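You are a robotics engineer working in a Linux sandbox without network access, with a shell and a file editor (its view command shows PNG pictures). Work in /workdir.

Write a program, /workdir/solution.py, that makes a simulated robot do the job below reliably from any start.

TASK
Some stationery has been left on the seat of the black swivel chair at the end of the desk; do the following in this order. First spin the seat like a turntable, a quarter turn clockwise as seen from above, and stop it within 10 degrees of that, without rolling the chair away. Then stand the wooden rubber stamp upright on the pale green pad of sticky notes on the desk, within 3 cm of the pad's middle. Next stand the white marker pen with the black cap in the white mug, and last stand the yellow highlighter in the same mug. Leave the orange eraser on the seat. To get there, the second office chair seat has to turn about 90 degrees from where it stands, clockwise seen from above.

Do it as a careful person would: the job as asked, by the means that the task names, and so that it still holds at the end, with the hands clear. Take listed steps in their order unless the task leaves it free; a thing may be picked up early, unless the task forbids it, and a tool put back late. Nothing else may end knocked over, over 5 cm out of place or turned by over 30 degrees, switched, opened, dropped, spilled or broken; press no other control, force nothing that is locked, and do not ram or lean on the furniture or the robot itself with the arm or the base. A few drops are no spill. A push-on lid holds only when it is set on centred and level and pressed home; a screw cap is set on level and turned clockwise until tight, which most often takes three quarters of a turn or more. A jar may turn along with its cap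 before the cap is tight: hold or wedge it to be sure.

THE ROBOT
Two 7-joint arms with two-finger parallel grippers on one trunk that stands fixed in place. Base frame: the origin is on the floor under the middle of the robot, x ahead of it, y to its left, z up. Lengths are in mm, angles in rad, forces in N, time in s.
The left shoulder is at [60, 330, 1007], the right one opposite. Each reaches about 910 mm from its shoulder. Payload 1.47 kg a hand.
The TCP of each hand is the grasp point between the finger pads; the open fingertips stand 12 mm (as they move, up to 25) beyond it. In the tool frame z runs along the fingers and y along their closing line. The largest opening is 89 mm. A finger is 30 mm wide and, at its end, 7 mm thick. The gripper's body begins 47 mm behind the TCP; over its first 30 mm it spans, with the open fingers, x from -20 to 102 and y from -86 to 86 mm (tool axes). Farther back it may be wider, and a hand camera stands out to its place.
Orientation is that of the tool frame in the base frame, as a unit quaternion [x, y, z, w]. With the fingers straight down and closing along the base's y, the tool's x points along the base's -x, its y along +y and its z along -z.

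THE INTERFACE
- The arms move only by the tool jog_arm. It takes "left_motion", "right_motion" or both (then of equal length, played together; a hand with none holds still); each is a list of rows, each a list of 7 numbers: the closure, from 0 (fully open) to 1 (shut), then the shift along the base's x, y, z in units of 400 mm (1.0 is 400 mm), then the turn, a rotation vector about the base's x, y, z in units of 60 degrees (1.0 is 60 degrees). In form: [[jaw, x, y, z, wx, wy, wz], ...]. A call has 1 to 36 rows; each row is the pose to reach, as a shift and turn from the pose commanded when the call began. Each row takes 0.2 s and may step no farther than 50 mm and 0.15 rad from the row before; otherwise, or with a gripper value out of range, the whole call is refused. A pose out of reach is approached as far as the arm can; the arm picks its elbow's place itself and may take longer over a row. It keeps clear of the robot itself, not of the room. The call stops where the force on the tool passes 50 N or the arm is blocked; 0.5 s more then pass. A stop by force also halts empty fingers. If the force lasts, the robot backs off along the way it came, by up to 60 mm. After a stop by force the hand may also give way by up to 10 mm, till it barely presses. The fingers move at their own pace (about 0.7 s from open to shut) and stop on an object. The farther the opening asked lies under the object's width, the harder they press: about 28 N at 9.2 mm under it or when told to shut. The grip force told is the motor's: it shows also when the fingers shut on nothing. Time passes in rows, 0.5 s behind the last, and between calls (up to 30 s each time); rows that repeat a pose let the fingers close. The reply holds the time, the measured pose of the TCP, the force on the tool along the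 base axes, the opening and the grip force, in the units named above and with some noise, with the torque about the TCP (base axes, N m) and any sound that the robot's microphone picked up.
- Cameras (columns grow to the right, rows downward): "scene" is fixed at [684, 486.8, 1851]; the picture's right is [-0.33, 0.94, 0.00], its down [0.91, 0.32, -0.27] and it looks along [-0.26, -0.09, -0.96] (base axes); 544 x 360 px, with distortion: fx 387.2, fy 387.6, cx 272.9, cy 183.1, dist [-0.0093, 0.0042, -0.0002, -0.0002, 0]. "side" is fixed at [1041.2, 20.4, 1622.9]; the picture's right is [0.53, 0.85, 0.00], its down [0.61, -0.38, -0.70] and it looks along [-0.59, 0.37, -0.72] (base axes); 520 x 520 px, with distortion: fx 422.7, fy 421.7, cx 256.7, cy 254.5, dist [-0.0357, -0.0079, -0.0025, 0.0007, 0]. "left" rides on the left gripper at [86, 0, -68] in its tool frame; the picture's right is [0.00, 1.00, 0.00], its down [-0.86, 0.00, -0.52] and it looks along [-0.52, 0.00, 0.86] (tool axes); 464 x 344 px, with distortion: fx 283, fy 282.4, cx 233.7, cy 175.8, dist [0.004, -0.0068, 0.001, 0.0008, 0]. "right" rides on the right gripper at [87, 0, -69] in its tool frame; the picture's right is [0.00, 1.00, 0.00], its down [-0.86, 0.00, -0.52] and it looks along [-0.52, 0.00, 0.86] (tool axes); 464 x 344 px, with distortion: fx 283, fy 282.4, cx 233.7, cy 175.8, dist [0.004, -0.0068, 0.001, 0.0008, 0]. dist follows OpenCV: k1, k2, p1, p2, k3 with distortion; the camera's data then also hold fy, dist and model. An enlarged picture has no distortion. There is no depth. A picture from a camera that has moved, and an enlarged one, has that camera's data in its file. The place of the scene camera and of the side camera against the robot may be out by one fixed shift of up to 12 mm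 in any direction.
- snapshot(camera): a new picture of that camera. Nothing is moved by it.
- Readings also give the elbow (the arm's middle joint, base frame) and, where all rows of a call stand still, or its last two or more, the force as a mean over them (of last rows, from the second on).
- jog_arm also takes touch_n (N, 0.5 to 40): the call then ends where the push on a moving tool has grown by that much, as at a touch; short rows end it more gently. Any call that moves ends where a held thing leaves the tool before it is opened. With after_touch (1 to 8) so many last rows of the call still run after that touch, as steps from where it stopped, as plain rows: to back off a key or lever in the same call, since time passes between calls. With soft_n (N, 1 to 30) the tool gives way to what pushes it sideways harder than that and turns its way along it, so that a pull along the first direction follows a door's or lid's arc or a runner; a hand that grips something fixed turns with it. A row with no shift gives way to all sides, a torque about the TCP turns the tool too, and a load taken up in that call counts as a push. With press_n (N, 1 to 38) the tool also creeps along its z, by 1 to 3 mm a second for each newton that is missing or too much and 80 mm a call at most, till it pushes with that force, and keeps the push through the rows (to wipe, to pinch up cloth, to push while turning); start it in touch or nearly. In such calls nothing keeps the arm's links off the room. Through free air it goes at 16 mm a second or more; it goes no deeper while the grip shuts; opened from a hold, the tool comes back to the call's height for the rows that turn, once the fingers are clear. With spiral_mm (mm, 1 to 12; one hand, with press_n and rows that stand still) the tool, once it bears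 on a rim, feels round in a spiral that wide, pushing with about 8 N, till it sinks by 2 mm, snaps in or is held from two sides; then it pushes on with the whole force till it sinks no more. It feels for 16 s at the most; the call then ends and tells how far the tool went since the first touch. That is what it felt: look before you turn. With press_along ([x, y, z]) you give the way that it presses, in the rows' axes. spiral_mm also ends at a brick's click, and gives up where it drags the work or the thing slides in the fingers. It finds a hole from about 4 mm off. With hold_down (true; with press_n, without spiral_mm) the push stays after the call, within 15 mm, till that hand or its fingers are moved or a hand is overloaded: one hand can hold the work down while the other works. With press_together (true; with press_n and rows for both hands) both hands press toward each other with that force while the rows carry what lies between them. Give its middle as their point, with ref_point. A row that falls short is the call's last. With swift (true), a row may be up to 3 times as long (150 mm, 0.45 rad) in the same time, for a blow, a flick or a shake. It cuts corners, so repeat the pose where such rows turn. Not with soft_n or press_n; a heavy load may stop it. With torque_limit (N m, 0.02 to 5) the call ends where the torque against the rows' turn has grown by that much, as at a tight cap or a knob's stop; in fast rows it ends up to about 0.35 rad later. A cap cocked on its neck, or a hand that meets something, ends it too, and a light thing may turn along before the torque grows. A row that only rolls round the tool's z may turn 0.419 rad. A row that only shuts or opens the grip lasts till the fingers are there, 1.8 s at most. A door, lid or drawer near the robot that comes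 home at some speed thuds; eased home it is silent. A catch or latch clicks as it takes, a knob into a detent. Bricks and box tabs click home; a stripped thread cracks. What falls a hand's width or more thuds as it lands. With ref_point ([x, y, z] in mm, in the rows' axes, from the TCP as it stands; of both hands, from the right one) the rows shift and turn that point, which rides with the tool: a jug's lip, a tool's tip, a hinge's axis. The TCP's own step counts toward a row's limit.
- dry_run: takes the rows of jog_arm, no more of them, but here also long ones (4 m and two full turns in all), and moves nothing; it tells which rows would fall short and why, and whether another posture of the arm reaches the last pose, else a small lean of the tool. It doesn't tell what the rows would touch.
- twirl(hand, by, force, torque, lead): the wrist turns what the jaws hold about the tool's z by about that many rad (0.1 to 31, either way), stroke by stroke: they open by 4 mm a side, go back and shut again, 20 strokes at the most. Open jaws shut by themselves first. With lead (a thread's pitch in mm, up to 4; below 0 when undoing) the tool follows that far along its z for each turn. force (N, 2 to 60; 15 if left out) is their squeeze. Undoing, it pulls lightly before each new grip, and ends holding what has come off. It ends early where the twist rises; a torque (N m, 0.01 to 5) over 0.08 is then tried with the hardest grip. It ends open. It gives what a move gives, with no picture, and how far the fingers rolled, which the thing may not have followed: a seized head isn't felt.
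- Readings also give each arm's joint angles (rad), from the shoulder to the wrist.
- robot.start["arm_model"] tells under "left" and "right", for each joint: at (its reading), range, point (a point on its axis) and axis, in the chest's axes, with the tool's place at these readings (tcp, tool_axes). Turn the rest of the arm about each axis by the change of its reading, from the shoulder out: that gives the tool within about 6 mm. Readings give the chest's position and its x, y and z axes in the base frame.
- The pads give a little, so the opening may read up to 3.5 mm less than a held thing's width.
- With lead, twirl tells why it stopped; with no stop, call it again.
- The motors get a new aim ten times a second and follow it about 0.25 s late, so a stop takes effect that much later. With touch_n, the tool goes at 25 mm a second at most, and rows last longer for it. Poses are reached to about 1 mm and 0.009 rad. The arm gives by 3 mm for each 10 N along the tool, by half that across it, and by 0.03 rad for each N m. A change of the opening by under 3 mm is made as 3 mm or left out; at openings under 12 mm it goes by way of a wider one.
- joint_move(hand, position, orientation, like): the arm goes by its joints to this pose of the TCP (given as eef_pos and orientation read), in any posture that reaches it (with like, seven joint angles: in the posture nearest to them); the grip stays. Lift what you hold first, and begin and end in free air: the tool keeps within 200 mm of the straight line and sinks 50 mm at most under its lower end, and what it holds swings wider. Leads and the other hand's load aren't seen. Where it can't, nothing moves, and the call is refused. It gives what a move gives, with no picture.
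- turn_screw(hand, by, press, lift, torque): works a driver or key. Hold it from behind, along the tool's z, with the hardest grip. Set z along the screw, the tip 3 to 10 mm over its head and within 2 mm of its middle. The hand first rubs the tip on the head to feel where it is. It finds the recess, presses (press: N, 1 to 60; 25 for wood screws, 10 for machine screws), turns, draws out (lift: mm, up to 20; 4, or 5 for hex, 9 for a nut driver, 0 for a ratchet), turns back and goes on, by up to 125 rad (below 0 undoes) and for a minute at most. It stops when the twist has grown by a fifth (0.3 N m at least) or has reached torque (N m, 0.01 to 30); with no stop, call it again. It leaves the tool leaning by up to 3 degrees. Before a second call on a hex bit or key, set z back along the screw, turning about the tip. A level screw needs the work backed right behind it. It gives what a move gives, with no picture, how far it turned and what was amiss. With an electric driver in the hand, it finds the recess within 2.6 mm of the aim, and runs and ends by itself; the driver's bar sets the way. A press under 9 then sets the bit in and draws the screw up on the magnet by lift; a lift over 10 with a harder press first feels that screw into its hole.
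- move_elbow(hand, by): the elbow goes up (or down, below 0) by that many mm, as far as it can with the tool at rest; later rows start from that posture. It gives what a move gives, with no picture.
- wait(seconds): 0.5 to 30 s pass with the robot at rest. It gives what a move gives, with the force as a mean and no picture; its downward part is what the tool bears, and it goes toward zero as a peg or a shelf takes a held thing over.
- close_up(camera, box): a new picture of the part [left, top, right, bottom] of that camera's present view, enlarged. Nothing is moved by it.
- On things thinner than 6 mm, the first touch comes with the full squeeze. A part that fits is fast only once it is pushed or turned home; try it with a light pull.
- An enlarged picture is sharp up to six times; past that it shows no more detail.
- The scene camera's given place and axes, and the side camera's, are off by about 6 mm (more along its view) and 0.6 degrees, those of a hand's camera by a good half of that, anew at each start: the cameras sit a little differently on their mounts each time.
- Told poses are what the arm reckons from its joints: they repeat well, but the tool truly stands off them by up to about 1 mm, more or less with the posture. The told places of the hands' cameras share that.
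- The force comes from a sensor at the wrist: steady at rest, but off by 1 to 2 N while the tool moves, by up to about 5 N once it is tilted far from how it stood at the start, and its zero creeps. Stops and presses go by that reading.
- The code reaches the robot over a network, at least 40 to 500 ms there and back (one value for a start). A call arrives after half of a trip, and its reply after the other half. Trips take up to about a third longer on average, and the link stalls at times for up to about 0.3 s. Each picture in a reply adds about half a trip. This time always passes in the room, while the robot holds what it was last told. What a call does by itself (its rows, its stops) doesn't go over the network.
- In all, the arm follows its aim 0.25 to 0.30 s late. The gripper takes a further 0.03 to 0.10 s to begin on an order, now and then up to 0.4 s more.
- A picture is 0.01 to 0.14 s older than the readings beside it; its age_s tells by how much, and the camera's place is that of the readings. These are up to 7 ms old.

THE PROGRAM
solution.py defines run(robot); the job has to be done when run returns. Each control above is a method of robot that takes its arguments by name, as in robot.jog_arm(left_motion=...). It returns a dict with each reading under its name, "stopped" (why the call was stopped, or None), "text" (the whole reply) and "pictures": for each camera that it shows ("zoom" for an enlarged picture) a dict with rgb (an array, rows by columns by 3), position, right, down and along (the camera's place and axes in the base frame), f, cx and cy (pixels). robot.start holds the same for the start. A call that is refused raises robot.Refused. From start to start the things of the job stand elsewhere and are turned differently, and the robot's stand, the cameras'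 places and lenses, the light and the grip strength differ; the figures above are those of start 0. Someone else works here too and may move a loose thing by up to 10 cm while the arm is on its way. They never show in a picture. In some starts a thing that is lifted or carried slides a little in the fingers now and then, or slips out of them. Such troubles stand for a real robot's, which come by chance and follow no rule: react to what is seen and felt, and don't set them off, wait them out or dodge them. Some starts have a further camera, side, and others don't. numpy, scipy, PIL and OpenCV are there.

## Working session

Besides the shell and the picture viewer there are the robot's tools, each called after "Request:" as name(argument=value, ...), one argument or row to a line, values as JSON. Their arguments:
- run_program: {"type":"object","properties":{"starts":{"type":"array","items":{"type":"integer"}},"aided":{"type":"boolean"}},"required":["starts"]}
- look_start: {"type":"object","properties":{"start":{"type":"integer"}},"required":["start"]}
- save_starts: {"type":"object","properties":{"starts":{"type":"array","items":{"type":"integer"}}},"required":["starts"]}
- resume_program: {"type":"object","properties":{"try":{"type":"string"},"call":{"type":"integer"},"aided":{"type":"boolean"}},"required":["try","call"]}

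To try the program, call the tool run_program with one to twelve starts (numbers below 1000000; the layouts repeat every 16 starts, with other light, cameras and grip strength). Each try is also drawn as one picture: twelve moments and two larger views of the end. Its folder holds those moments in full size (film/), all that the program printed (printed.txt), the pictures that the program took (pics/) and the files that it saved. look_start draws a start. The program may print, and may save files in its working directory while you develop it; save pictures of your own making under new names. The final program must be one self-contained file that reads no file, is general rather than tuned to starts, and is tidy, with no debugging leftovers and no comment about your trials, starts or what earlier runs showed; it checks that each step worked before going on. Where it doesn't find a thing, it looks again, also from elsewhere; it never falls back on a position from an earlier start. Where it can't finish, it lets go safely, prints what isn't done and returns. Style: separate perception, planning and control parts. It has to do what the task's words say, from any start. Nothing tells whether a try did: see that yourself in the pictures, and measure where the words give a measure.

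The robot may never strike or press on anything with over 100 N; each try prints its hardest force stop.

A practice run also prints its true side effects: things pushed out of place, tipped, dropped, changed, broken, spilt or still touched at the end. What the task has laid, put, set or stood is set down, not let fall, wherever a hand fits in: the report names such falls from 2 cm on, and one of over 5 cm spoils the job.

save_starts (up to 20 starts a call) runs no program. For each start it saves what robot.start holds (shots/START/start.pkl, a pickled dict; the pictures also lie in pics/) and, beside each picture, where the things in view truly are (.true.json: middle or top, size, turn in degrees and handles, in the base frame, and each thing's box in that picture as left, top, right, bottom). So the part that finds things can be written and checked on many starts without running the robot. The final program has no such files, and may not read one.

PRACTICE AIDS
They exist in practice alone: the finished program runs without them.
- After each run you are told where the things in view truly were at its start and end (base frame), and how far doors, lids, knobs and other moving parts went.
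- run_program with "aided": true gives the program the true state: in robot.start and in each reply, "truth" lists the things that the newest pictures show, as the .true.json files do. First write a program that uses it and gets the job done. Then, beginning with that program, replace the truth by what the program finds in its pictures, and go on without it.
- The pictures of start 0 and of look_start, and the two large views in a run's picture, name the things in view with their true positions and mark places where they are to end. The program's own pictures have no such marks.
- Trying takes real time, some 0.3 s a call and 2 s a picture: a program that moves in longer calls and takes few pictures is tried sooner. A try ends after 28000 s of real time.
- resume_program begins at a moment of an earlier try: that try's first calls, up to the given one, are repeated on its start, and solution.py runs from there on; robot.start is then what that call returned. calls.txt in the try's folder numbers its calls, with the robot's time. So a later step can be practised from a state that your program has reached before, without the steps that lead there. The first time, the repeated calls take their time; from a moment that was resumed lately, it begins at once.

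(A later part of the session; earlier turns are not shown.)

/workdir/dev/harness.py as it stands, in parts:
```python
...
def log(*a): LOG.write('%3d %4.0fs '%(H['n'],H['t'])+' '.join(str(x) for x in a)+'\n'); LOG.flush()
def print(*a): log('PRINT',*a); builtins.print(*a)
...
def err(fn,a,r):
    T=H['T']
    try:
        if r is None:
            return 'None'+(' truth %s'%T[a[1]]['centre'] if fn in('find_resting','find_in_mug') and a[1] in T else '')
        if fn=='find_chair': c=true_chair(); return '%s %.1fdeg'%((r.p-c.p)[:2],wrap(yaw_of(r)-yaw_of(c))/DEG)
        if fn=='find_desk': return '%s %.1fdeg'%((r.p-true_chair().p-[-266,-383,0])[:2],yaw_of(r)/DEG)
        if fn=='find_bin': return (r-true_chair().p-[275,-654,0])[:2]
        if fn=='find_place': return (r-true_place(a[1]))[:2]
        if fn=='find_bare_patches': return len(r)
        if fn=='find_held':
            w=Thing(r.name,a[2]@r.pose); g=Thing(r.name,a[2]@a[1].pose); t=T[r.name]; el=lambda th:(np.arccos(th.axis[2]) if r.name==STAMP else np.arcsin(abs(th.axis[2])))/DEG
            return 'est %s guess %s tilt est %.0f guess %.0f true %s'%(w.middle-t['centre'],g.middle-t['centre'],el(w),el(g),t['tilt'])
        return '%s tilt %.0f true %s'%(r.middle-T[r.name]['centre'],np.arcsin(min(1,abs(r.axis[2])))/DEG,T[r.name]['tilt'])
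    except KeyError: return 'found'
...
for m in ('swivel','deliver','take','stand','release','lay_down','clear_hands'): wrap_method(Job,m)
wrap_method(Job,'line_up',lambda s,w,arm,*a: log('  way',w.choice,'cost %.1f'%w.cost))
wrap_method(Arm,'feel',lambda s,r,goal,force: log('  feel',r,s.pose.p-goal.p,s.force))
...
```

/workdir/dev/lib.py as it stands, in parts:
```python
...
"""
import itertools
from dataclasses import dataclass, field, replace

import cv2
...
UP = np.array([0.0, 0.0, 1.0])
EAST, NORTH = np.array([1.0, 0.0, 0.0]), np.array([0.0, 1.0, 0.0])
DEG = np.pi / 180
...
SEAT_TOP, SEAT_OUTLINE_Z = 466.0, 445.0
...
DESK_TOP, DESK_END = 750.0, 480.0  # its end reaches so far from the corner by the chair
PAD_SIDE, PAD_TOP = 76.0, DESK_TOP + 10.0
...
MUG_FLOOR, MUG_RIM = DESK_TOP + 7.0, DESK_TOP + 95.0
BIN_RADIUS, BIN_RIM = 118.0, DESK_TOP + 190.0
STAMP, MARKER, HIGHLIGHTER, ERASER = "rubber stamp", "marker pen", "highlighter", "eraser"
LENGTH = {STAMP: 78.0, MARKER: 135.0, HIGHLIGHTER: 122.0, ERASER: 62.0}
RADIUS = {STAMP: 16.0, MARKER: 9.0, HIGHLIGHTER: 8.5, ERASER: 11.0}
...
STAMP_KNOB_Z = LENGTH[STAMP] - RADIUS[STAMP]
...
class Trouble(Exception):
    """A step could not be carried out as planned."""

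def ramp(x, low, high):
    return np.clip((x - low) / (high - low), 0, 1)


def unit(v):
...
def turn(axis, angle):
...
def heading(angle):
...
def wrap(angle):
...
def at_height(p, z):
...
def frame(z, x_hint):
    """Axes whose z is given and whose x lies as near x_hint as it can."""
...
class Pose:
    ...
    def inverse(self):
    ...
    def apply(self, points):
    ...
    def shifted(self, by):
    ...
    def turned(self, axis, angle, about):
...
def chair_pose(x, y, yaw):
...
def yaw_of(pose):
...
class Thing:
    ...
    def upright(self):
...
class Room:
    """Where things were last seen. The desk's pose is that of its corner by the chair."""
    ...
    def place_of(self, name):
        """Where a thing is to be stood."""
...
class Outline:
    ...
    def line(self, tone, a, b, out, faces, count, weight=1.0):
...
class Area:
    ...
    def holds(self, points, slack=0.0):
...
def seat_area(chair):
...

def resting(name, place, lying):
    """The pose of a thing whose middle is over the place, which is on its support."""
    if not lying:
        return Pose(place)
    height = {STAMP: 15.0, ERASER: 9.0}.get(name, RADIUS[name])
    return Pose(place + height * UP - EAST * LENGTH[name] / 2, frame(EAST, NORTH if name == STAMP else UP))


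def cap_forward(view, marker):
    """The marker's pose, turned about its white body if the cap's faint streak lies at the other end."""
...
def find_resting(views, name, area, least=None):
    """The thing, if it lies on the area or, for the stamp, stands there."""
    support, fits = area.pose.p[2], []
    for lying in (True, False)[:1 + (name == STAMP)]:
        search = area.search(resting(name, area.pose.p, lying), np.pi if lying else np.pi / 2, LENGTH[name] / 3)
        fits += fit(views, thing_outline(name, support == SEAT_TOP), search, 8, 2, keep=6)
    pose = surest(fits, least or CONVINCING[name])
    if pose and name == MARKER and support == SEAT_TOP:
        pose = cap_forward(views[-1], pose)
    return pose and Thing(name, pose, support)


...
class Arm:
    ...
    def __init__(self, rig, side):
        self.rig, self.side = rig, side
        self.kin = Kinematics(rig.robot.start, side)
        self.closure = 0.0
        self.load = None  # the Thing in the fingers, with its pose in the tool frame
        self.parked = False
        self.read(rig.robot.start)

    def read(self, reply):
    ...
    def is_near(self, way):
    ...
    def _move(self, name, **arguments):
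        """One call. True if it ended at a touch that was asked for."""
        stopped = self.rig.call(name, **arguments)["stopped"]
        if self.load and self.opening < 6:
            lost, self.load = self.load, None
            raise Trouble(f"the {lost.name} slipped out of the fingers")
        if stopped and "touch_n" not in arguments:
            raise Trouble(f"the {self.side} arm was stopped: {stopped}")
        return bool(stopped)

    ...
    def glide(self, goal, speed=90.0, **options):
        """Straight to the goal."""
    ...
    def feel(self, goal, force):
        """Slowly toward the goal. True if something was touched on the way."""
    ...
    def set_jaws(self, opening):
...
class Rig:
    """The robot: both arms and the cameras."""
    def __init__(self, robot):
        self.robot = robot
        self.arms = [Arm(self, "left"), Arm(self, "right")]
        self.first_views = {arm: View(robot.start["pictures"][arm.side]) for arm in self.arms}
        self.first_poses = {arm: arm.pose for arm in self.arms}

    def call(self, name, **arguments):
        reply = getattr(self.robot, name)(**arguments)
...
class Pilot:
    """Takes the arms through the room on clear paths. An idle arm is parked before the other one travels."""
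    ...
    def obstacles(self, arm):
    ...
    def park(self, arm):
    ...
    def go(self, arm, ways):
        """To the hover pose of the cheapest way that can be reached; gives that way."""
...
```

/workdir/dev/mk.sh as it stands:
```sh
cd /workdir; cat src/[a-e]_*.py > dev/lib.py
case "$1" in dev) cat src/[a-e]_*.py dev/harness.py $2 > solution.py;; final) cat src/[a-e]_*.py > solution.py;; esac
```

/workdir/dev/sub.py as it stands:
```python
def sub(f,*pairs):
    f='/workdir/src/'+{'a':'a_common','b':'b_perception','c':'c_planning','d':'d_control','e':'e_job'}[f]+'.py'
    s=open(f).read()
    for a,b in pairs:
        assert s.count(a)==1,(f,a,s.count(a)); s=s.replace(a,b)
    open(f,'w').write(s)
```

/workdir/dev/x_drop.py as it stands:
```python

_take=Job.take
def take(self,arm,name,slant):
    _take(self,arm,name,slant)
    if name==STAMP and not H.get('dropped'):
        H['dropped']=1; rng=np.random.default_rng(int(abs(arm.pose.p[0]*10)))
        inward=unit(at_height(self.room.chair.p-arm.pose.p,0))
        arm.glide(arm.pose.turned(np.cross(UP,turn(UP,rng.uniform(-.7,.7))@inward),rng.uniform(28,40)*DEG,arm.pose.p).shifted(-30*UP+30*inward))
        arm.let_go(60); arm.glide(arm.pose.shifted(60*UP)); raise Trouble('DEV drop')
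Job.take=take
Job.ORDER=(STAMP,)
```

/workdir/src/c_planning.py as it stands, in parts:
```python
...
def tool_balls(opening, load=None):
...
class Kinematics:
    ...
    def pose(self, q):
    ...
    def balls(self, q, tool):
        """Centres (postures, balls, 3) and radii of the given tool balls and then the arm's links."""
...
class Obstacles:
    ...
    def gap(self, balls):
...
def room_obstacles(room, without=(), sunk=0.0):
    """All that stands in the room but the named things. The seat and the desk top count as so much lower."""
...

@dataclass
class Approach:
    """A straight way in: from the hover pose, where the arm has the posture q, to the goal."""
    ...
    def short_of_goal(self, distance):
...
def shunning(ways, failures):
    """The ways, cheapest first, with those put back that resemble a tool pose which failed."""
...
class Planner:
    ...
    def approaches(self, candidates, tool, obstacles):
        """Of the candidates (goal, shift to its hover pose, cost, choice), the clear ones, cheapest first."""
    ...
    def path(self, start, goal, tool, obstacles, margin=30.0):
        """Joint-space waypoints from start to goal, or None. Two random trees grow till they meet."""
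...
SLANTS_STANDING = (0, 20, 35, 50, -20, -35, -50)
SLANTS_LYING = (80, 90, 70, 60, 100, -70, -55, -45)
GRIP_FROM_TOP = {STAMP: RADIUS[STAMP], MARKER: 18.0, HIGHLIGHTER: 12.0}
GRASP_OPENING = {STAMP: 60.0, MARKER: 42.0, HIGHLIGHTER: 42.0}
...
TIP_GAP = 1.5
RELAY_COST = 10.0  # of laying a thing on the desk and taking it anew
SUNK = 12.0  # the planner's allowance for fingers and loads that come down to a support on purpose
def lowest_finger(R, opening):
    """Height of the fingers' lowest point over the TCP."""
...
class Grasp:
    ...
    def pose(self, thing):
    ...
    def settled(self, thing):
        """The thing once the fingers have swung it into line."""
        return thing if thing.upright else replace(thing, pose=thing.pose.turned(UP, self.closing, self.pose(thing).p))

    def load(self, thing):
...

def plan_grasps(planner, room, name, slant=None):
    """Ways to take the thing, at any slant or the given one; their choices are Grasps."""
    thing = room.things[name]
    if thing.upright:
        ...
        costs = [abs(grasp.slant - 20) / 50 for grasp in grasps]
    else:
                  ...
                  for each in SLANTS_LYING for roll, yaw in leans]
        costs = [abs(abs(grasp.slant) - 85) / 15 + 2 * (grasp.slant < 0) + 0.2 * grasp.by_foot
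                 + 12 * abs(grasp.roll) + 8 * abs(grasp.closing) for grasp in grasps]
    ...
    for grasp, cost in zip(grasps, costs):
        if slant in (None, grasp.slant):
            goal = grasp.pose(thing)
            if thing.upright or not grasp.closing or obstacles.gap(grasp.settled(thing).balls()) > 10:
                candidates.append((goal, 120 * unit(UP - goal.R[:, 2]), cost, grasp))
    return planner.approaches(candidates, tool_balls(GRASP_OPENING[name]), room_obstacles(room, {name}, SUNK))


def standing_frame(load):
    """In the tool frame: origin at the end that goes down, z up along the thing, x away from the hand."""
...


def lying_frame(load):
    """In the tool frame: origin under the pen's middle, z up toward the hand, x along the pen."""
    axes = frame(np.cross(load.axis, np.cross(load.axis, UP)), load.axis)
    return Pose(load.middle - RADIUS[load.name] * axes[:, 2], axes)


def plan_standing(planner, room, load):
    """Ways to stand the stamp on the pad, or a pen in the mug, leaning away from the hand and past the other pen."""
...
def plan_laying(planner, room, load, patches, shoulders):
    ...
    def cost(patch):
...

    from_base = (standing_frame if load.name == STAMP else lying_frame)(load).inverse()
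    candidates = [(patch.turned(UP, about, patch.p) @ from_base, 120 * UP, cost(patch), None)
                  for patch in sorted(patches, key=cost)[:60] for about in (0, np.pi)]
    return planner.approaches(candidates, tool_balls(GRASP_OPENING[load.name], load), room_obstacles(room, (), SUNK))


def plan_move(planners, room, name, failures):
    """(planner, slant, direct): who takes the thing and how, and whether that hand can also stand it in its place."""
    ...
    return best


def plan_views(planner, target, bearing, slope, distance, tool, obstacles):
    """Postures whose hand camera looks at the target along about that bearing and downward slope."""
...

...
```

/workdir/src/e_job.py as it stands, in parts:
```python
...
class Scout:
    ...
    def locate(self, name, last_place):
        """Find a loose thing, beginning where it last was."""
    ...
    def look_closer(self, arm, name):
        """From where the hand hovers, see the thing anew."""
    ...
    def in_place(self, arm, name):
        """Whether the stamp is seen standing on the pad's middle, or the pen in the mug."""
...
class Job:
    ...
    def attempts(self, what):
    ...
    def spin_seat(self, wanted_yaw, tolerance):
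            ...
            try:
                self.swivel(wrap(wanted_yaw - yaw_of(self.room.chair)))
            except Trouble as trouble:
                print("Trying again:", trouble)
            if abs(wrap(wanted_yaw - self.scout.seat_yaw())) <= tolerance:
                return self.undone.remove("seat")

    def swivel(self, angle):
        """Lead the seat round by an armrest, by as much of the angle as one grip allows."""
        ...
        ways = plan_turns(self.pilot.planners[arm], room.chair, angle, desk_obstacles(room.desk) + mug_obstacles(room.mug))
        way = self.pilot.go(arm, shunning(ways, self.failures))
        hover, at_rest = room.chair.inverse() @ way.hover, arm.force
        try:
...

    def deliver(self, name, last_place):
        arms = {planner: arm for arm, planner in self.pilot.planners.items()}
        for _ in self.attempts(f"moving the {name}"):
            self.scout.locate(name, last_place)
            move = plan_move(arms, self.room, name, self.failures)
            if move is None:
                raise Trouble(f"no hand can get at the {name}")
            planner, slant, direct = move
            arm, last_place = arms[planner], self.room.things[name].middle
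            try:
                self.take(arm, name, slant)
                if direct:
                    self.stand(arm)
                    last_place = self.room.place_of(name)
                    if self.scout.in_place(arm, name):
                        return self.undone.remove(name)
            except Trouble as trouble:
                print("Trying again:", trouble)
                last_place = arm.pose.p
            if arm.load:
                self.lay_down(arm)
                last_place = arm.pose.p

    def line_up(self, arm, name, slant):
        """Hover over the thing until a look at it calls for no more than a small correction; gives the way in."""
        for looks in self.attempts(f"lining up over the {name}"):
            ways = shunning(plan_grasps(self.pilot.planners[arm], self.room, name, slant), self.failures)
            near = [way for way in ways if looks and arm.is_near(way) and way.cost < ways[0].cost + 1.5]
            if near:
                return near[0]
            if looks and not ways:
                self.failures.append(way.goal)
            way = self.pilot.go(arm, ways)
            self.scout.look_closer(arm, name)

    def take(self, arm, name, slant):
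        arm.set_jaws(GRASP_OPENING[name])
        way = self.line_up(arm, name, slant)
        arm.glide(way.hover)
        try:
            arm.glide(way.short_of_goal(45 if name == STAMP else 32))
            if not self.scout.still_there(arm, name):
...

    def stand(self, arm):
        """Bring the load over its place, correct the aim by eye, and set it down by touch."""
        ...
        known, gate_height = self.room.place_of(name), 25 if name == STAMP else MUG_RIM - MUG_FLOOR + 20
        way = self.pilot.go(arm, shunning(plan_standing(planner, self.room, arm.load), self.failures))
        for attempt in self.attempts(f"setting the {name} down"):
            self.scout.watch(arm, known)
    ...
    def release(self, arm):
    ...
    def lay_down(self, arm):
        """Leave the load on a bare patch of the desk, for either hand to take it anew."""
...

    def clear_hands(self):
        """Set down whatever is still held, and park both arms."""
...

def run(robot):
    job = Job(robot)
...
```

```bash
cd /workdir; python3 - <<'E'
import sys; sys.path.insert(0,'dev')
from sub import sub
sub('a',
('''@dataclass
class Thing:''','''def rests(name):
    """The poses in which a thing can rest with its middle over the origin; the stamp's first is upright."""
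    def lying(height, x_hint, droop=0.0):
        axis = np.cos(droop) * EAST - np.sin(droop) * UP
        return Pose(height * UP - axis * LENGTH[name] / 2, frame(axis, x_hint))

    if name == STAMP:
        return [Pose(np.zeros(3)), lying(15.0, NORTH), lying(23.0, UP, droop=18 * DEG)]
    return [lying(9.0 if name == ERASER else RADIUS[name], UP)]


@dataclass
class Thing:'''))
sub('b',
('''def resting(name, place, lying):
    """The pose of a thing whose middle is over the place, which is on its support."""
    if not lying:
        return Pose(place)
    height = {STAMP: 15.0, ERASER: 9.0}.get(name, RADIUS[name])
    return Pose(place + height * UP - EAST * LENGTH[name] / 2, frame(EAST, NORTH if name == STAMP else UP))


''',''),
('''    for lying in (True, False)[:1 + (name == STAMP)]:
        search = area.search(resting(name, area.pose.p, lying), np.pi if lying else np.pi / 2, LENGTH[name] / 3)
''','''    for rest in rests(name):
        search = area.search(rest.shifted(area.pose.p), np.pi / 2 if Thing(name, rest).upright else np.pi, LENGTH[name] / 3)
'''))
sub('c',
('''        """The thing once the fingers have swung it into line."""
        return thing if thing.upright else replace(thing, pose=thing.pose.turned(UP, self.closing, self.pose(thing).p))
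''','''        """The thing once the fingers have shut: they swing a pen into line, but not the stamp's round knob."""
        return thing if thing.name == STAMP else replace(thing, pose=thing.pose.turned(UP, self.closing, self.pose(thing).p))
'''),
('''def plan_grasps(planner, room, name, slant=None):
    """Ways to take the thing, at any slant or the given one; their choices are Grasps."""
''','''def plan_grasps(planner, room, name):
    """Ways to take the thing; their choices are Grasps."""
'''),
('''        costs = [abs(abs(grasp.slant) - 85) / 15 + 2''','''        costs = [abs(abs(grasp.slant) - (60 if name == STAMP else 85)) / 15 + 2'''),
('''        if slant in (None, grasp.slant):
            goal = grasp.pose(thing)
            if thing.upright or not grasp.closing or obstacles.gap(grasp.settled(thing).balls()) > 10:
                candidates.append((goal, 120 * unit(UP - goal.R[:, 2]), cost, grasp))
''','''        if name == STAMP or not grasp.closing or obstacles.gap(grasp.settled(thing).balls()) > 10:
            goal = grasp.pose(thing)
            candidates.append((goal, 120 * unit(UP - goal.R[:, 2]), cost, grasp))
'''),
('''def lying_frame(load):
    """In the tool frame: origin under the pen's middle, z up toward the hand, x along the pen."""
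    axes = frame(np.cross(load.axis, np.cross(load.axis, UP)), load.axis)
    return Pose(load.middle - RADIUS[load.name] * axes[:, 2], axes)


''',''),
('''    from_base = (standing_frame if load.name == STAMP else lying_frame)(load).inverse()
    candidates = [(patch.turned(UP, about, patch.p) @ from_base, 120 * UP, cost(patch), None)
                  for patch in sorted(patches, key=cost)[:60] for about in (0, np.pi)]
''','''    candidates = [(patch.turned(UP, about, patch.p) @ rest @ load.pose.inverse(), 120 * UP, cost(patch) + 4 * rank, None)
                  for patch in sorted(patches, key=cost)[:60] for about in (0, np.pi)
                  for rank, rest in enumerate(rests(load.name))]
'''))
s=open('src/c_planning.py').read()
a=s.index('def plan_move('); b=s.index('def plan_views(')
s=s[:a]+'''def plan_taking(planners, room, name, failures):
    """For each arm, its better ways to take the thing. They also cost what follows: standing it, or a relay."""
    thing, best, plans = room.things[name], np.inf, {}
    relay_cost = RELAY_COST * (1 if thing.support == SEAT_TOP else 3)
    for arm, planner in planners.items():
        onward, ways = {}, []
        for way in shunning(plan_grasps(planner, room, name), failures):
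            if way.cost < best + 3:
                if way.choice.slant not in onward:
                    standing = plan_standing(planner, room, way.choice.load(thing))
                    onward[way.choice.slant] = standing[0].cost if standing else relay_cost
                ways.append(replace(way, cost=way.cost + onward[way.choice.slant]))
                best = min(best, ways[-1].cost)
        if ways:
            plans[arm] = sorted(ways, key=lambda way: way.cost)
    return plans


'''+s[b:]
open('src/c_planning.py','w').write(s)
s=open('src/e_job.py').read()
a=s.index('    def deliver('); b=s.index('        arm.glide(way.hover)\n        try:')
s=s[:a]+'''    def deliver(self, name, last_place):
        """Fetch the thing and stand it in its place, by way of the desk if the first grasp doesn't allow that."""
        for _ in self.attempts(f"moving the {name}"):
            self.scout.locate(name, last_place)
            last_place = self.room.things[name].middle
            try:
                arm, way = self.line_up(name)
            except Trouble as trouble:
                print("Trying again:", trouble)
                continue
            try:
                self.take(arm, way, name)
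                ways = plan_standing(self.pilot.planners[arm], self.room, arm.load)
                if ways:
                    self.stand(arm, ways)
                    if self.scout.in_place(arm, name):
                        return self.undone.remove(name)
                    last_place = self.room.place_of(name)
            except Trouble as trouble:
                print("Trying again:", trouble)
                last_place = arm.pose.p
            if arm.load:
                self.lay_down(arm)
                last_place = arm.pose.p

    def line_up(self, name):
        """Hover over the thing until a look at it calls for only a small correction. Gives the arm and its way in."""
        arm = None
        for looks in self.attempts(f"lining up over the {name}"):
            plans = plan_taking(self.pilot.planners, self.room, name, self.failures)
            if not plans:
                raise Trouble(f"no hand can get at the {name}")
            best = min(plans, key=lambda each: plans[each][0].cost)
            for way in plans.get(arm, []):
                if arm.is_near(way) and way.cost < plans[best][0].cost + 1.5 * looks:
                    return arm, way
            arm = best
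            arm.set_jaws(GRASP_OPENING[name])
            self.pilot.go(arm, plans[arm])
            self.scout.look_closer(arm, name)

    def take(self, arm, way, name):
'''+s[b:]
open('src/e_job.py','w').write(s)
sub('e',
('''    def stand(self, arm):''','''    def stand(self, arm, ways):'''),
('''        way = self.pilot.go(arm, shunning(plan_standing(planner, self.room, arm.load), self.failures))
''','''        way = self.pilot.go(arm, shunning(ways, self.failures))
'''),
('''        arm.glide(way.hover)
        try:
            arm.glide(way.short_of_goal(45''','''        try:
            arm.glide(way.hover)
            arm.glide(way.short_of_goal(45'''))
s=open('dev/harness.py').read()
s=s.replace("lambda s,w,arm,*a: log('  way',w.choice,'cost %.1f'%w.cost)","lambda s,w,*a: log('  way',w[0].side,w[1].choice,'cost %.1f'%w[1].cost)").replace("np.arccos(th.axis[2])","np.arccos(min(1,th.axis[2]))")
open('dev/harness.py','w').write(s)
s=open('dev/x_drop.py').read().replace("(self,arm,name,slant)","(self,arm,way,name)")
open('dev/x_drop.py','w').write(s)
E
sh dev/mk.sh dev dev/x_drop.py; python3 - <<'E'
import sys; sys.path.insert(0,'/workdir/dev')
from recs import *
for r in rests(STAMP):
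    c=np.array([[x,y,z] for x in(-30,30) for y in(-14,14) for z in (0,20)]); print(r.apply(c)[:,2].min(), r.apply(STAMP_KNOB_Z*UP)[2]-16)
E
```

```text
0.0 46.0
1.0 -1.0
0.3396274042693932 -0.10739087062379582
```

Request:
run_program(
  starts=[1,4,15,3,6,10,11,14],
  aided=true,
)

```text
start 1: the program ran to its end; ended at 202 s after 95 calls; force stops 0; side effects: none; picture: runs/023_start1/film.png
truly, at the start (base frame, mm): second office chair seat middle [500.0, 550.0, 591.0], turned to 90.0 degrees (shut 0.0, open 90.0); rubber stamp middle [386.0, 480.0, 505.0], turned -90.0 degrees; sticky notes middle [347.0, -170.0, 755.0], turned 64.0 degrees; marker pen middle [445.0, 613.0, 475.0], turned 25.0 degrees; mug middle [576.0, -173.0, 797.0], turned -143.0 degrees; highlighter middle [677.0, 369.0, 474.0], turned -46.0 degrees
truly, at the end (base frame, mm): second office chair seat middle [600.0, 448.0, 591.0], turned to -1.0 degrees (shut 0.0, open 90.0); rubber stamp middle [347.0, -175.0, 799.0], turned 98.0 degrees; sticky notes middle [347.0, -170.0, 755.0], turned 64.0 degrees; marker pen middle [664.0, 502.0, 475.0], turned -66.0 degrees; mug middle [576.0, -173.0, 797.0], turned -143.0 degrees; highlighter middle [416.0, 274.0, 474.0], turned -137.0 degrees
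truly, parts that move: second office chair seat turns from 0 (shut) to 90 (open) degrees: 90 at the start, -1 to 90.1 on the way, -1 at the end
Trying again: DEV drop
Done: the seat is turned, the stamp stands on the pad and both pens stand in the mug.

start 4: the program ran to its end; ended at 174 s after 93 calls; force stops 0; side effects: none; picture: runs/023_start4/film.png
truly, at the start (base frame, mm): second office chair seat middle [500.0, 500.0, 591.0], turned to 90.0 degrees (shut 0.0, open 90.0); rubber stamp middle [441.0, 278.0, 505.0], turned -90.0 degrees; sticky notes middle [364.0, -304.0, 755.0], turned 5.0 degrees; marker pen middle [618.0, 438.0, 475.0], turned -17.0 degrees; mug middle [602.0, -219.0, 797.0], turned 79.0 degrees; highlighter middle [524.0, 254.0, 474.0], turned 64.0 degrees
truly, at the end (base frame, mm): second office chair seat middle [600.0, 400.0, 591.0], turned to -0.0 degrees (shut 0.0, open 90.0); rubber stamp middle [364.0, -301.0, 799.0], turned -130.0 degrees; sticky notes middle [364.0, -304.0, 755.0], turned 5.0 degrees; marker pen middle [538.0, 282.0, 475.0], turned -107.0 degrees; mug middle [602.0, -219.0, 797.0], turned 79.0 degrees; highlighter middle [354.0, 376.0, 474.0], turned -26.0 degrees
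truly, parts that move: second office chair seat turns from 0 (shut) to 90 (open) degrees: 90 at the start, -0.1 to 90 on the way, -0 at the end
Trying again: DEV drop
Done: the seat is turned, the stamp stands on the pad and both pens stand in the mug.

start 15: the program ran to its end; ended at 171 s after 90 calls; force stops 0; side effects: none; picture: runs/023_start15/film.png
truly, at the start (base frame, mm): second office chair seat middle [500.0, 550.0, 591.0], turned to 90.0 degrees (shut 0.0, open 90.0); rubber stamp middle [620.0, 450.0, 505.0], turned -90.0 degrees; sticky notes middle [329.0, 1.0, 755.0], turned 101.0 degrees; marker pen middle [392.0, 503.0, 475.0], turned -45.0 degrees; mug middle [583.0, -166.0, 797.0], turned -68.0 degrees; highlighter middle [563.0, 307.0, 474.0], turned 116.0 degrees
truly, at the end (base frame, mm): second office chair seat middle [600.0, 451.0, 591.0], turned to 0.5 degrees (shut 0.0, open 90.0); rubber stamp middle [328.0, 4.0, 799.0], turned 138.0 degrees; sticky notes middle [329.0, 1.0, 755.0], turned 101.0 degrees; marker pen middle [552.0, 558.0, 475.0], turned -134.0 degrees; mug middle [583.0, -166.0, 797.0], turned -68.0 degrees; highlighter middle [358.0, 386.0, 474.0], turned 27.0 degrees
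truly, parts that move: second office chair seat turns from 0 (shut) to 90 (open) degrees: 90 at the start, 0.5 to 90.2 on the way, 0.5 at the end
Trying again: DEV drop
Done: the seat is turned, the stamp stands on the pad and both pens stand in the mug.

start 3: the program ran to its end; ended at 184 s after 94 calls; force stops 0; side effects: none; picture: runs/023_start3/film.png
truly, at the start (base frame, mm): second office chair seat middle [500.0, 550.0, 591.0], turned to 90.0 degrees (shut 0.0, open 90.0); rubber stamp middle [535.0, 432.0, 505.0], turned -90.0 degrees; sticky notes middle [315.0, 19.0, 755.0], turned 73.0 degrees; marker pen middle [415.0, 391.0, 475.0], turned -121.0 degrees; mug middle [429.0, -157.0, 797.0], turned -106.0 degrees; highlighter middle [303.0, 397.0, 474.0], turned 121.0 degrees
truly, at the end (base frame, mm): second office chair seat middle [600.0, 446.0, 591.0], turned to -2.1 degrees (shut 0.0, open 90.0); rubber stamp middle [306.0, 20.0, 799.0], turned -103.0 degrees; sticky notes middle [315.0, 19.0, 755.0], turned 73.0 degrees; marker pen middle [444.0, 537.0, 475.0], turned 147.0 degrees; mug middle [429.0, -157.0, 797.0], turned -106.0 degrees; highlighter middle [454.0, 649.0, 474.0], turned 29.0 degrees
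truly, parts that move: second office chair seat turns from 0 (shut) to 90 (open) degrees: 90 at the start, -2.1 to 90 on the way, -2.1 at the end
Trying again: DEV drop
Done: the seat is turned, the stamp stands on the pad and both pens stand in the mug.

start 6: the program ran to its end; ended at 228 s after 122 calls; force stops 0; side effects: none; picture: runs/023_start6/film.png
truly, at the start (base frame, mm): second office chair seat middle [500.0, 550.0, 591.0], turned to 90.0 degrees (shut 0.0, open 90.0); rubber stamp middle [698.0, 457.0, 505.0], turned -90.0 degrees; sticky notes middle [389.0, -201.0, 755.0], turned -176.0 degrees; marker pen middle [535.0, 342.0, 475.0], turned 99.0 degrees; mug middle [582.0, -105.0, 797.0], turned 119.0 degrees; highlighter middle [649.0, 269.0, 474.0], turned 63.0 degrees
truly, at the end (base frame, mm): second office chair seat middle [600.0, 451.0, 591.0], turned to 0.5 degrees (shut 0.0, open 90.0); rubber stamp middle [391.0, -199.0, 799.0], turned -167.0 degrees; sticky notes middle [389.0, -201.0, 755.0], turned -176.0 degrees; marker pen middle [392.0, 414.0, 475.0], turned 10.0 degrees; mug middle [582.0, -105.0, 797.0], turned 119.0 degrees; highlighter middle [320.0, 299.0, 474.0], turned -27.0 degrees
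truly, parts that move: second office chair seat turns from 0 (shut) to 90 (open) degrees: 90 at the start, 0.5 to 90 on the way, 0.5 at the end
Trying again: DEV drop
Trying again: the rubber stamp has been moved
Done: the seat is turned, the stamp stands on the pad and both pens stand in the mug.

start 10: the program ran to its end; ended at 188 s after 109 calls; force stops 0; side effects: none; picture: runs/023_start10/film.png
truly, at the start (base frame, mm): second office chair seat middle [500.0, 550.0, 591.0], turned to 90.0 degrees (shut 0.0, open 90.0); rubber stamp middle [379.0, 425.0, 505.0], turned -90.0 degrees; sticky notes middle [337.0, -120.0, 755.0], turned 126.0 degrees; marker pen middle [475.0, 411.0, 475.0], turned -40.0 degrees; mug middle [509.0, -107.0, 797.0], turned 98.0 degrees; highlighter middle [683.0, 357.0, 474.0], turned -63.0 degrees
truly, at the end (base frame, mm): second office chair seat middle [600.0, 449.0, 591.0], turned to -0.3 degrees (shut 0.0, open 90.0); rubber stamp middle [338.0, -119.0, 799.0], turned 12.0 degrees; sticky notes middle [337.0, -120.0, 755.0], turned 126.0 degrees; marker pen middle [479.0, 460.0, 475.0], turned -131.0 degrees; mug middle [509.0, -107.0, 797.0], turned 98.0 degrees; highlighter middle [406.0, 267.0, 474.0], turned -154.0 degrees
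truly, parts that move: second office chair seat turns from 0 (shut) to 90 (open) degrees: 90 at the start, -0.3 to 90 on the way, -0.3 at the end
Trying again: DEV drop
Done: the seat is turned, the stamp stands on the pad and both pens stand in the mug.

start 11: the program ran to its end; ended at 165 s after 93 calls; force stops 0; side effects: none; picture: runs/023_start11/film.png
truly, at the start (base frame, mm): second office chair seat middle [500.0, 500.0, 591.0], turned to 90.0 degrees (shut 0.0, open 90.0); rubber stamp middle [473.0, 234.0, 505.0], turned -90.0 degrees; sticky notes middle [486.0, -230.0, 755.0], turned -175.0 degrees; marker pen middle [410.0, 306.0, 475.0], turned 84.0 degrees; mug middle [670.0, -65.0, 797.0], turned 22.0 degrees; highlighter middle [329.0, 344.0, 474.0], turned -126.0 degrees
truly, at the end (base frame, mm): second office chair seat middle [599.0, 403.0, 591.0], turned to 2.1 degrees (shut 0.0, open 90.0); rubber stamp middle [490.0, -237.0, 799.0], turned -123.0 degrees; sticky notes middle [486.0, -230.0, 755.0], turned -175.0 degrees; marker pen middle [402.0, 486.0, 475.0], turned -5.0 degrees; mug middle [670.0, -65.0, 797.0], turned 22.0 degrees; highlighter middle [437.0, 568.0, 474.0], turned 146.0 degrees
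truly, parts that move: second office chair seat turns from 0 (shut) to 90 (open) degrees: 90 at the start, 1.9 to 90.9 on the way, 2.1 at the end
Trying again: DEV drop
Done: the seat is turned, the stamp stands on the pad and both pens stand in the mug.

start 14: the program ran to its end; ended at 193 s after 99 calls; force stops 0; side effects: none; picture: runs/023_start14/film.png
truly, at the start (base frame, mm): second office chair seat middle [600.0, 350.0, 591.0], turned to 90.0 degrees (shut 0.0, open 90.0); rubber stamp middle [643.0, 325.0, 505.0], turned -90.0 degrees; sticky notes middle [457.0, -397.0, 755.0], turned -10.0 degrees; marker pen middle [508.0, 63.0, 475.0], turned 40.0 degrees; mug middle [496.0, -280.0, 797.0], turned 13.0 degrees; highlighter middle [786.0, 102.0, 474.0], turned 5.0 degrees
truly, at the end (base frame, mm): second office chair seat middle [700.0, 253.0, 591.0], turned to 1.5 degrees (shut 0.0, open 90.0); rubber stamp middle [457.0, -396.0, 799.0], turned -50.0 degrees; sticky notes middle [457.0, -397.0, 755.0], turned -10.0 degrees; marker pen middle [410.0, 337.0, 475.0], turned -48.0 degrees; mug middle [496.0, -280.0, 797.0], turned 13.0 degrees; highlighter middle [457.0, 60.0, 474.0], turned -83.0 degrees
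truly, parts that move: second office chair seat turns from 0 (shut) to 90 (open) degrees: 90 at the start, 1.4 to 90.1 on the way, 1.5 at the end
Trying again: DEV drop
Done: the seat is turned, the stamp stands on the pad and both pens stand in the mug.
```

```bash
cd /workdir; for s in 1 3 4 6 10 11 14 15; do echo == $s; sed -n '/DEV drop/,$p' runs/023_start$s/log.txt | grep "resting rubber\|way\|held\|PRINT Try\|feel T" | cut -c12-125 | awk '{$1=$1};1' | tr '\n' ';' | sed 's/resting rubber stamp/R/g; s/Grasp(by_foot=False, //g; s/tilt //g' | cut -c1-900; echo; done
```

```text
== 1
RINT Trying again: DEV drop;R 0.64 [-1.2 -9.3 0. ] 90 true 0;R 0.66 [2.4 3.2 0. ] 90 true 0;way left slant=20, closing=4.886921905584122, roll=0.0) cost 0.0;R 0.65 [1.8 1.9 0. ] 90 true 0;held 0.40 est [ 1.7 -0.4 -3. ] guess [ 1.9 -2.7 -0.6] est 1 guess 0 true 2;held 0.36 est [ 1.1 6.2 -4.2] guess [ 3.2 -0.6 -3. ] est 5 guess 0 true 5;held 0.36 est [ 0.7 6.8 -3.6] guess [ 1.4 6.3 -5. ] est 1 guess 0 true 7;feel True [-0.2 -0.4 26.6] [-1. -0.4 -0.7];R 0.71 [ 3.8 -2.7 0. ] 90 true 0;

== 3
RINT Trying again: DEV drop;R 0.66 [ 2.9 -6.4 1. ] 18 true 108;R 0.69 [ 1.6 -4.9 1. ] 18 true 108;way left slant=70, closing=0.0, roll=0.0) cost 4.2;R 0.73 [-0.6 -3.2 1. ] 18 true 108;held 0.35 est [ 1.6 -4.6 -1.8] guess [ 0.6 -0.2 -3.8] est 2 guess 0 true 3;held 0.37 est [ 1.7 -5.2 -5.2] guess [ 2.5 -4.7 -1.5] est 6 guess 0 true 4;held 0.37 est [ 1.8 -5.2 -4.9] guess [ 1.5 -5.3 -4.7] est 1 guess 0 true 4;feel True [-0.5 -0. 24.6] [ 2.6 -3.1 0.6];R 0.68 [-2.3 -1.7 0. ] 90 true 0;

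== 4
RINT Trying again: DEV drop;R 0.57 [ 3.3 -2.7 0. ] 90 true 0;R 0.58 [ 3.4 -3.6 0. ] 90 true 0;way left slant=20, closing=2.792526803190927, roll=0.0) cost 0.0;R 0.59 [ 3.6 -3.2 0. ] 90 true 0;held 0.35 est [-0.5 -3.9 -3.5] guess [-0.5 -4.8 0.5] est 2 guess 0 true 6;held 0.37 est [-0.6 -4.8 -2.6] guess [-0.7 -4.7 -3.1] est 0 guess 0 true 6;feel True [ 0.1 -0.6 27.7] [0.5 0.4 0.6];R 0.63 [ 2. -2.7 0. ] 90 true 0;

== 6
RINT Trying again: DEV drop;R 0.50 [ 2.7 -6.4 24. ] 90 true 89;R 0.61 [-6.5 5.6 0. ] 0 true 89;R 0.53 [-4.8 -1.8 0. ] 0 true 89;way left slant=90, closing=0.3141592653589793, roll=-0.20943951023931956) cost 10.5;R 0.48 [-4.2 0.6 8. ] 18 true 89;RINT Trying again: the rubber stamp has been moved;R 0.49 [ 2.9 -7. 24. ] 90 true 89;R 0.61 [-6.4 5.7 0. ] 0 true 89;R 0.54 [-5.1 -1.2 0. ] 0 true 89;way left slant=80, closing=0.3141592653589793, roll=-0.20943951023931956) cost 13.8;R 0.48 [-5.8 -0.3 0. ] 0 true 89;held 0.38 est [-3.5 -0.6 0.4] guess [-0.4 -0.2 -2.3] est 4 guess 0 true 1;held 0.40 est [-4.4 -2.9 1.5] guess [-3.6 -1. 0.7] est 3 guess 0 true 4;feel True [ 0.1 -0.2 30. ] [ 2.1 -1.7 1.5];R 0.62 [-3.8 -3.9 0. ] 90 true 0;

== 10
RINT Trying again: DEV drop;R 0.63 [3.2 2.6 0. ] 0 true 89;R 0.73 [ 2.7 -5.1 0. ] 0 true 89;way left slant=90, closing=0.3141592653589793, roll=-0.20943951023931956) cost 12.2;R 0.62 [ 2. -4.8 0. ] 0 true 89;EFUSED joint_move right [ 91.9 -329. 1422.8] it found no way there; nothing moved from [1.34, -0.36, -0.09, 0.73;EFUSED joint_move right [ 91.9 -329. 1422.8] it found no way there; nothing moved from [1.6, -0.36, 0.05, 0.55,;EFUSED joint_move right [ 96.8 -303.4 1427.7] it found no way there; nothing moved from [1.6, -0.36, 0.05, 0.55,;EFUSED joint_move right [ 103.7 -291.3 1429. ] it found no way there; nothing moved from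 [1.6, -0.36, 0.05, 0.55,;EFUSED joint_move right [ 5.3 -224.8 1397.2] it found no way there; nothing moved from [1.6, -0.36, 0.05, 0.55,;EFUSED joint_move right [ 57.6 -242.6 1415.2] it found no way there; nothing moved from [1.6, -0.36, 0.05, 0.55,;EFUSED joint_mo

== 11
RINT Trying again: DEV drop;R 0.47 [ 5.7 -0.9 0. ] 90 true 0;R 0.53 [2.4 2.2 0. ] 90 true 0;way left slant=20, closing=2.792526803190927, roll=0.0) cost 0.0;R 0.54 [1.2 2.6 0. ] 90 true 0;held 0.31 est [-3.4 2.3 -4.7] guess [-2.4 1.9 -0.1] est 4 guess 0 true 0;held 0.33 est [-5.1 3.7 -4.2] guess [-2.8 3. -3.3] est 1 guess 0 true 3;feel True [ 0.5 -0.6 24.8] [-0.5 -0.3 0.5];R 0.63 [-0.8 5.4 0. ] 90 true 0;

== 14
RINT Trying again: DEV drop;R 0.56 [-2.7 -3.2 8. ] 18 true 89;R 0.59 [-7.2 -0.3 0. ] 0 true 89;R 0.59 [-3.7 -0.5 0. ] 0 true 89;way right slant=60, closing=0.0, roll=0.0) cost 4.0;R 0.69 [-4. -0.6 0. ] 0 true 89;held 0.38 est [ 0.8 -1.9 -2.1] guess [-0.2 0.7 3.8] est 1 guess 0 true 1;held 0.39 est [ 1.5 -1.2 -1.7] guess [ 1.8 -0. -2.3] est 1 guess 1 true 2;feel True [ 0.4 -0.5 26.8] [ 0.6 0.2 -0.4];R 0.72 [0.8 0.6 0. ] 90 true 0;

== 15
RINT Trying again: DEV drop;R 0.65 [-4.3 -2.1 0. ] 90 true 0;R 0.63 [-1.5 -3.7 0. ] 90 true 0;way left slant=20, closing=4.537856055185257, roll=0.0) cost 0.0;R 0.62 [-2.5 -3.8 0. ] 90 true 0;held 0.40 est [ 3.5 -3.7 -1.9] guess [-1.9 -0.1 -0.3] est 3 guess 0 true 4;held 0.38 est [ 2.3 -3.5 0.3] guess [ 2.6 -3.8 -1.9] est 3 guess 0 true 5;feel True [-0.3 -0.2 30.7] [ 0.1 -0.3 0.1];R 0.61 [-2. 0.2 0. ] 90 true 0;
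```

```bash
cd /workdir; python3 - <<'E'
import sys; sys.path.insert(0,'dev')
from sub import sub
sub('a',('import itertools\n','import itertools\nfrom contextlib import contextmanager\n'),
('''def ramp(x, low, high):''','''@contextmanager
def tolerating_trouble():
    try:
        yield
    except Trouble as trouble:
        print(f"Setback: {trouble}.")


def ramp(x, low, high):'''))
s=open('src/c_planning.py').read()
a=s.index('@dataclass\nclass Grasp'); b=s.index('def standing_frame(')
s=s[:a]+'''@dataclass
class Grasp:
    """How to take a thing: by which end, at what slant, and how the fingers' closing line lies."""
    by_foot: bool
    slant: float
    closing: float
    roll: float
    opening: float

    def pose(self, thing):
        up = -thing.axis if self.by_foot else thing.axis
        point = thing.middle + up * (LENGTH[thing.name] / 2 - GRIP_FROM_TOP[thing.name])
        if thing.upright:
            up, y = UP, heading(self.closing)
        else:
            # Fingers that are slanted or askew meet the thing with one corner, so they grip farther in.
            point = point - up * (max(0, 75 - abs(self.slant)) / 3 + 15 * (abs(self.closing) > 30 * DEG))
            y = turn(up, self.roll) @ unit(np.cross(up, UP)) * np.sign(self.slant)
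            up, y = turn(UP, self.closing) @ up, turn(UP, self.closing) @ y
        across, slant = np.cross(up, y), self.slant * DEG
        R = np.column_stack([np.sin(slant) * up + np.cos(slant) * across, y, np.sin(slant) * across - np.cos(slant) * up])
        if thing.upright:
            return Pose(point - 5 * R[:, 2], R)
        lowest = min(lowest_finger(R, 2 * RADIUS[thing.name]), lowest_finger(R, self.opening))
        depth = (thing.support + TIP_GAP - lowest - point[2]) / -R[2, 2]
        return Pose(point - depth * R[:, 2], R)

    def settled(self, thing):
        """The thing once the fingers have shut: they swing a pen into line, but not the stamp's round knob."""
        return thing if thing.name == STAMP else replace(thing, pose=thing.pose.turned(UP, self.closing, self.pose(thing).p))

    def load(self, thing):
        return Thing(thing.name, self.pose(thing).inverse() @ self.settled(thing).pose)

    def cost(self, thing):
        if thing.upright:
            return abs(self.slant - 20) / 50
        return (abs(abs(self.slant) - (60 if thing.name == STAMP else 85)) / 15 + 2 * (self.slant < 0)
                + 0.2 * self.by_foot + 12 * abs(self.roll) + 8 * abs(self.closing))


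def grasp_families(thing):
    """Lists of grasps with one opening each. The later list is for pens in tight corners."""
    opening = GRASP_OPENING[thing.name]
    if thing.upright:
        return [[Grasp(False, slant, closing * DEG, 0, opening) for slant in SLANTS_STANDING for closing in range(0, 360, 20)]]
    ends, families = ([False], [((0, 18, -18), opening)]) if thing.name == STAMP else (
        [False, True], [((0, 18, -18), opening), ((40, -40), 70.0)])
    return [[Grasp(by_foot, slant, yaw * DEG, roll * DEG, wide)
             for by_foot, slant, yaw, roll in itertools.product(ends, SLANTS_LYING, yaws, (0, 12, -12))]
            for yaws, wide in families]


def plan_grasps(planner, room, name):
    """Ways to take the thing; their choices are Grasps."""
    thing, ways = room.things[name], []
    for grasps in grasp_families(thing):
        if not ways or ways[0].cost > RELAY_COST:
            neighbours = room_obstacles(room, {name}, 2 * SUNK)
            grasps = [each for each in grasps if name == STAMP or not each.closing or neighbours.gap(each.settled(thing).balls()) > 10]
            goals = [each.pose(thing) for each in grasps]
            candidates = [(goal, 120 * unit(UP - goal.R[:, 2]), each.cost(thing), each) for each, goal in zip(grasps, goals)]
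            if candidates:
                ways += planner.approaches(candidates, tool_balls(grasps[0].opening), room_obstacles(room, {name}, SUNK))
    return sorted(ways, key=lambda way: way.cost)


'''+s[b:]
s=s.replace('''                if way.choice.slant not in onward:
                    standing = plan_standing(planner, room, way.choice.load(thing))
                    onward[way.choice.slant] = standing[0].cost if standing else relay_cost
                ways.append(replace(way, cost=way.cost + onward[way.choice.slant]))
''','''                kind = way.choice.slant, way.choice.opening
                if kind not in onward:
                    standing = plan_standing(planner, room, way.choice.load(thing))
                    onward[kind] = standing[0].cost if standing else relay_cost
                ways.append(replace(way, cost=way.cost + onward[kind]))
''')
open('src/c_planning.py','w').write(s)

sub('d',
('''            lost, self.load = self.load, None
            raise''','''            lost, self.load, self.rig.last_seen_at = self.load, None, self.pose.p
            raise'''),
('''        self.load = None
        self.set_jaws(opening)''','''        self.load, self.rig.last_seen_at = None, self.pose.p
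        self.set_jaws(opening)'''),
('''        self.first_poses = {arm: arm.pose for arm in self.arms}
''','''        self.first_poses = {arm: arm.pose for arm in self.arms}
        self.last_seen_at = None  # where the thing that is being moved last lay or left the fingers
'''))
s=open('src/e_job.py').read()
a=s.index('    def deliver('); b=s.index('    def line_up(')
s=s[:a]+'''    def deliver(self, name, last_place):
        """Fetch the thing and stand it in its place, by way of the desk if the first grasp doesn't allow that."""
        for _ in self.attempts(f"moving the {name}"):
            self.scout.locate(name, last_place)
            self.rig.last_seen_at = self.room.things[name].middle
            with tolerating_trouble():
                arm, way = self.line_up(name)
                self.take(arm, way, name)
                ways = plan_standing(self.pilot.planners[arm], self.room, arm.load)
                if ways:
                    self.stand(arm, ways)
                    if self.scout.in_place(arm, name):
                        return self.undone.remove(name)
            self.empty_hands()
            last_place = self.rig.last_seen_at

'''+s[b:]
a=s.index('    def clear_hands('); b=s.index('def run(robot)')
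s=s[:a]+'''    def lower(self, arm):
        """Set the load down on whatever lies under it."""
        if arm.feel(Pose(at_height(arm.pose.p, SEAT_TOP), arm.pose.R), 3):
            self.release(arm)

    def empty_hands(self):
        for arm in self.rig.arms:
            for put_down in (self.lay_down, self.lay_down, self.lower):
                if arm.load:
                    with tolerating_trouble():
                        put_down(arm)
            if arm.load:
                raise Trouble(f"the {arm.load.name} could not be put down")

    def clear_hands(self):
        with tolerating_trouble():
            self.empty_hands()
        for arm in self.rig.arms:
            with tolerating_trouble():
                self.pilot.park(arm)


'''+s[b:]
open('src/e_job.py','w').write(s)
sub('e',
('''            try:
                self.swivel(wrap(wanted_yaw - yaw_of(self.room.chair)))
            except Trouble as trouble:
                print("Trying again:", trouble)
''','''            with tolerating_trouble():
                self.swivel(wrap(wanted_yaw - yaw_of(self.room.chair)))
'''),
('''            arm.set_jaws(GRASP_OPENING[name])
            self.pilot.go(arm, plans[arm])
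''','''            opening = plans[arm][0].choice.opening
            arm.set_jaws(opening)
            self.pilot.go(arm, [way for way in plans[arm] if way.choice.opening == opening])
'''),
('''            arm.glide(way.hover)
            arm.glide(way.short_of_goal(45''','''            arm.set_jaws(way.choice.opening)
            arm.glide(way.hover)
            arm.glide(way.short_of_goal(45'''),
('''                arm.set_jaws(GRASP_OPENING[name])
                raise''','''                arm.set_jaws(way.choice.opening)
                raise'''))
E
sh dev/mk.sh; cat > dev/stress2.py <<'E'
import sys,time,pickle; sys.path.insert(0,'dev')
from recs import *
st=pickle.load(open('shots/0/start.pkl','rb'))
class R0: start=st
rig=Rig(R0)
for seed in range(int(sys.argv[1]),int(sys.argv[2])):
    rng=np.random.default_rng(seed); piv=[(500,450),(500,400),(600,250)][seed%3]
    ch=chair_pose(*piv,-np.pi/2); corner=at_height(ch.p+[-266,-383,0],DESK_TOP)
    room=Room(chair=ch,desk=Pose(corner),bin=at_height(ch.p+[275,-654,0],BIN_RIM),pad=at_height(corner+[130,-200,0],PAD_TOP),mug=at_height(corner+[330,-160,0],MUG_FLOOR))
    name=[MARKER,HIGHLIGHTER][seed%2]
    while True:
        loc=[rng.uniform(-205,205),rng.uniform(-215,190),0]
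        if abs(loc[0])<165 and loc[1]<115: continue
        c=at_height(ch.apply(loc),SEAT_TOP); yaw=rng.uniform(0,6.28)
        t=Thing(name,rests(name)[0].shifted(c).turned(UP,yaw,c))
        if seat_area(ch).holds(t.balls()[:,:3],20).all(): break
    room.things[name]=t; pilot=Pilot(rig,room); t0=time.time()
    plans=plan_taking(pilot.planners,room,name,[])
    w=min([p[0] for p in plans.values()],key=lambda w:w.cost) if plans else None
    print(np.round(loc[:2]).astype(int),'%d'%((yaw/DEG+90)%180),piv[1],'NONE' if w is None else '%.0f%s'%(w.cost,'W'*(w.choice.opening>60)),end=' | ',flush=True)
E
(OMP_NUM_THREADS=1 python3 dev/stress2.py 0 50 > /tmp/s1.txt 2>&1 &) ; OMP_NUM_THREADS=1 timeout 560 python3 dev/stress2.py 50 100 > /tmp/s2.txt 2>&1; sleep 15; cat /tmp/s1.txt /tmp/s2.txt
```

```text
[169  31] 172 450 2 | [  5 170] 141 400 5 | [192  62] 50 250 2 | [-170 -119] 18 450 2 | [182  -8] 81 400 3 | [-183  -60] 56 250 2 | [ 16 178] 9 450 NONE | [ 51 148] 9 400 10 | [118 137] 50 250 2 | [ 89 156] 39 450 2 | [134 163] 142 400 8 | [ 197 -132] 109 250 2 | [-102  168] 158 450 9 | [150 131] 21 400 3 | [ 83 133] 140 250 4 | [ 79 115] 33 450 2 | [-166  -74] 133 400 2 | [-190   15] 129 250 2 | [ 97 152] 49 450 2 | [-33 160] 8 400 NONE | [-164  184] 159 250 23 | [-159  173] 153 450 8 | [-169   50] 75 400 4 | [ 63 131] 162 250 5 | [ 99 117] 166 450 10 | [-204 -137] 86 400 2 | [-177   74] 22 250 3 | [177 105] 93 450 5 | [144 143] 5 400 11 | [-184  -10] 96 250 4 | [-167   25] 11 450 2 | [ 165 -188] 152 400 2 | [ 70 121] 75 250 2 | [ 167 -112] 121 450 2 | [118 142] 53 400 2 | [-205  -31] 56 250 2 | [ 15 140] 178 450 13 | [-177   70] 24 400 2 | [ 177 -199] 30 250 2 | [195 107] 132 450 NONE | [173 -22] 31 400 2 | [186  96] 135 250 22 | [-166  180] 3 450 NONE | [-197  125] 121 400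 2 | [-197  108] 54 250 NONE | [ 52 125] 170 450 5 | [ 166 -184] 8 400 3 | [ 88 150] 159 250 10 | [ 63 135] 122 450 2 | [-159  147] 135 400 2 | [118 123] 107 250 2 | [ -3 153] 14 450 8 | [-199 -116] 70 400 2 | [ 178 -173] 149 250 2 | [-172   19] 120 450 2 | [136 138] 168 400 16W | [197  78] 105 250 15W | [-108  149] 38 450 5 | [-78 141] 177 400 12 | [ 36 120] 132 250 2 | [-205    6] 89 450 8 | [ 184 -137] 156 400 2 | [153 120] 174 250 9 | [ 25 187] 160 450 NONE | [182  -3] 113 400 3 | [-186   -5] 44 250 2 | [174  66] 116 450 7 | [-169  154] 170 400 12 | [ -6 129] 152 250 3 | [-10 116] 105 450 2 | [-73 176] 176 400 NONE | [ 168 -130] 106 250 2 | [-180  -24] 85 450 5 | [-95 184] 169 400 27W | [-203   88] 78 250 19 | [178  89] 63 450 2 | [171  85] 50 400 2 | [152 181] 164 250 NONE | [ 71 129] 179 450 9 | [ 172 -186] 62 400 8 | [-190   26] 120 250 2 | [169  32] 69 450 2 | [197 -50] 67 400 2 | [ 47 145] 106 250 2 | [ 95 150] 179 450 22W | [-187  -24] 76 400 2 | [ 188 -162] 55 250 2 | [-170  143] 163 450 5 | [169   8] 77 400 2 | [ 16 150] 10 250 11 | [ 82 132] 59 450 2 | [-89 154] 24 400 7 | [-189  132] 102 250 3 | [199   5] 75 450 4 | [ 26 144] 19 400 5 | [ 17 155] 171 250 25 | [-110  115] 156 450 2 | [  8 181] 154 400 NONE | [182 130] 115 250 12 | [ 45 162] 178 450 28W | 
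```

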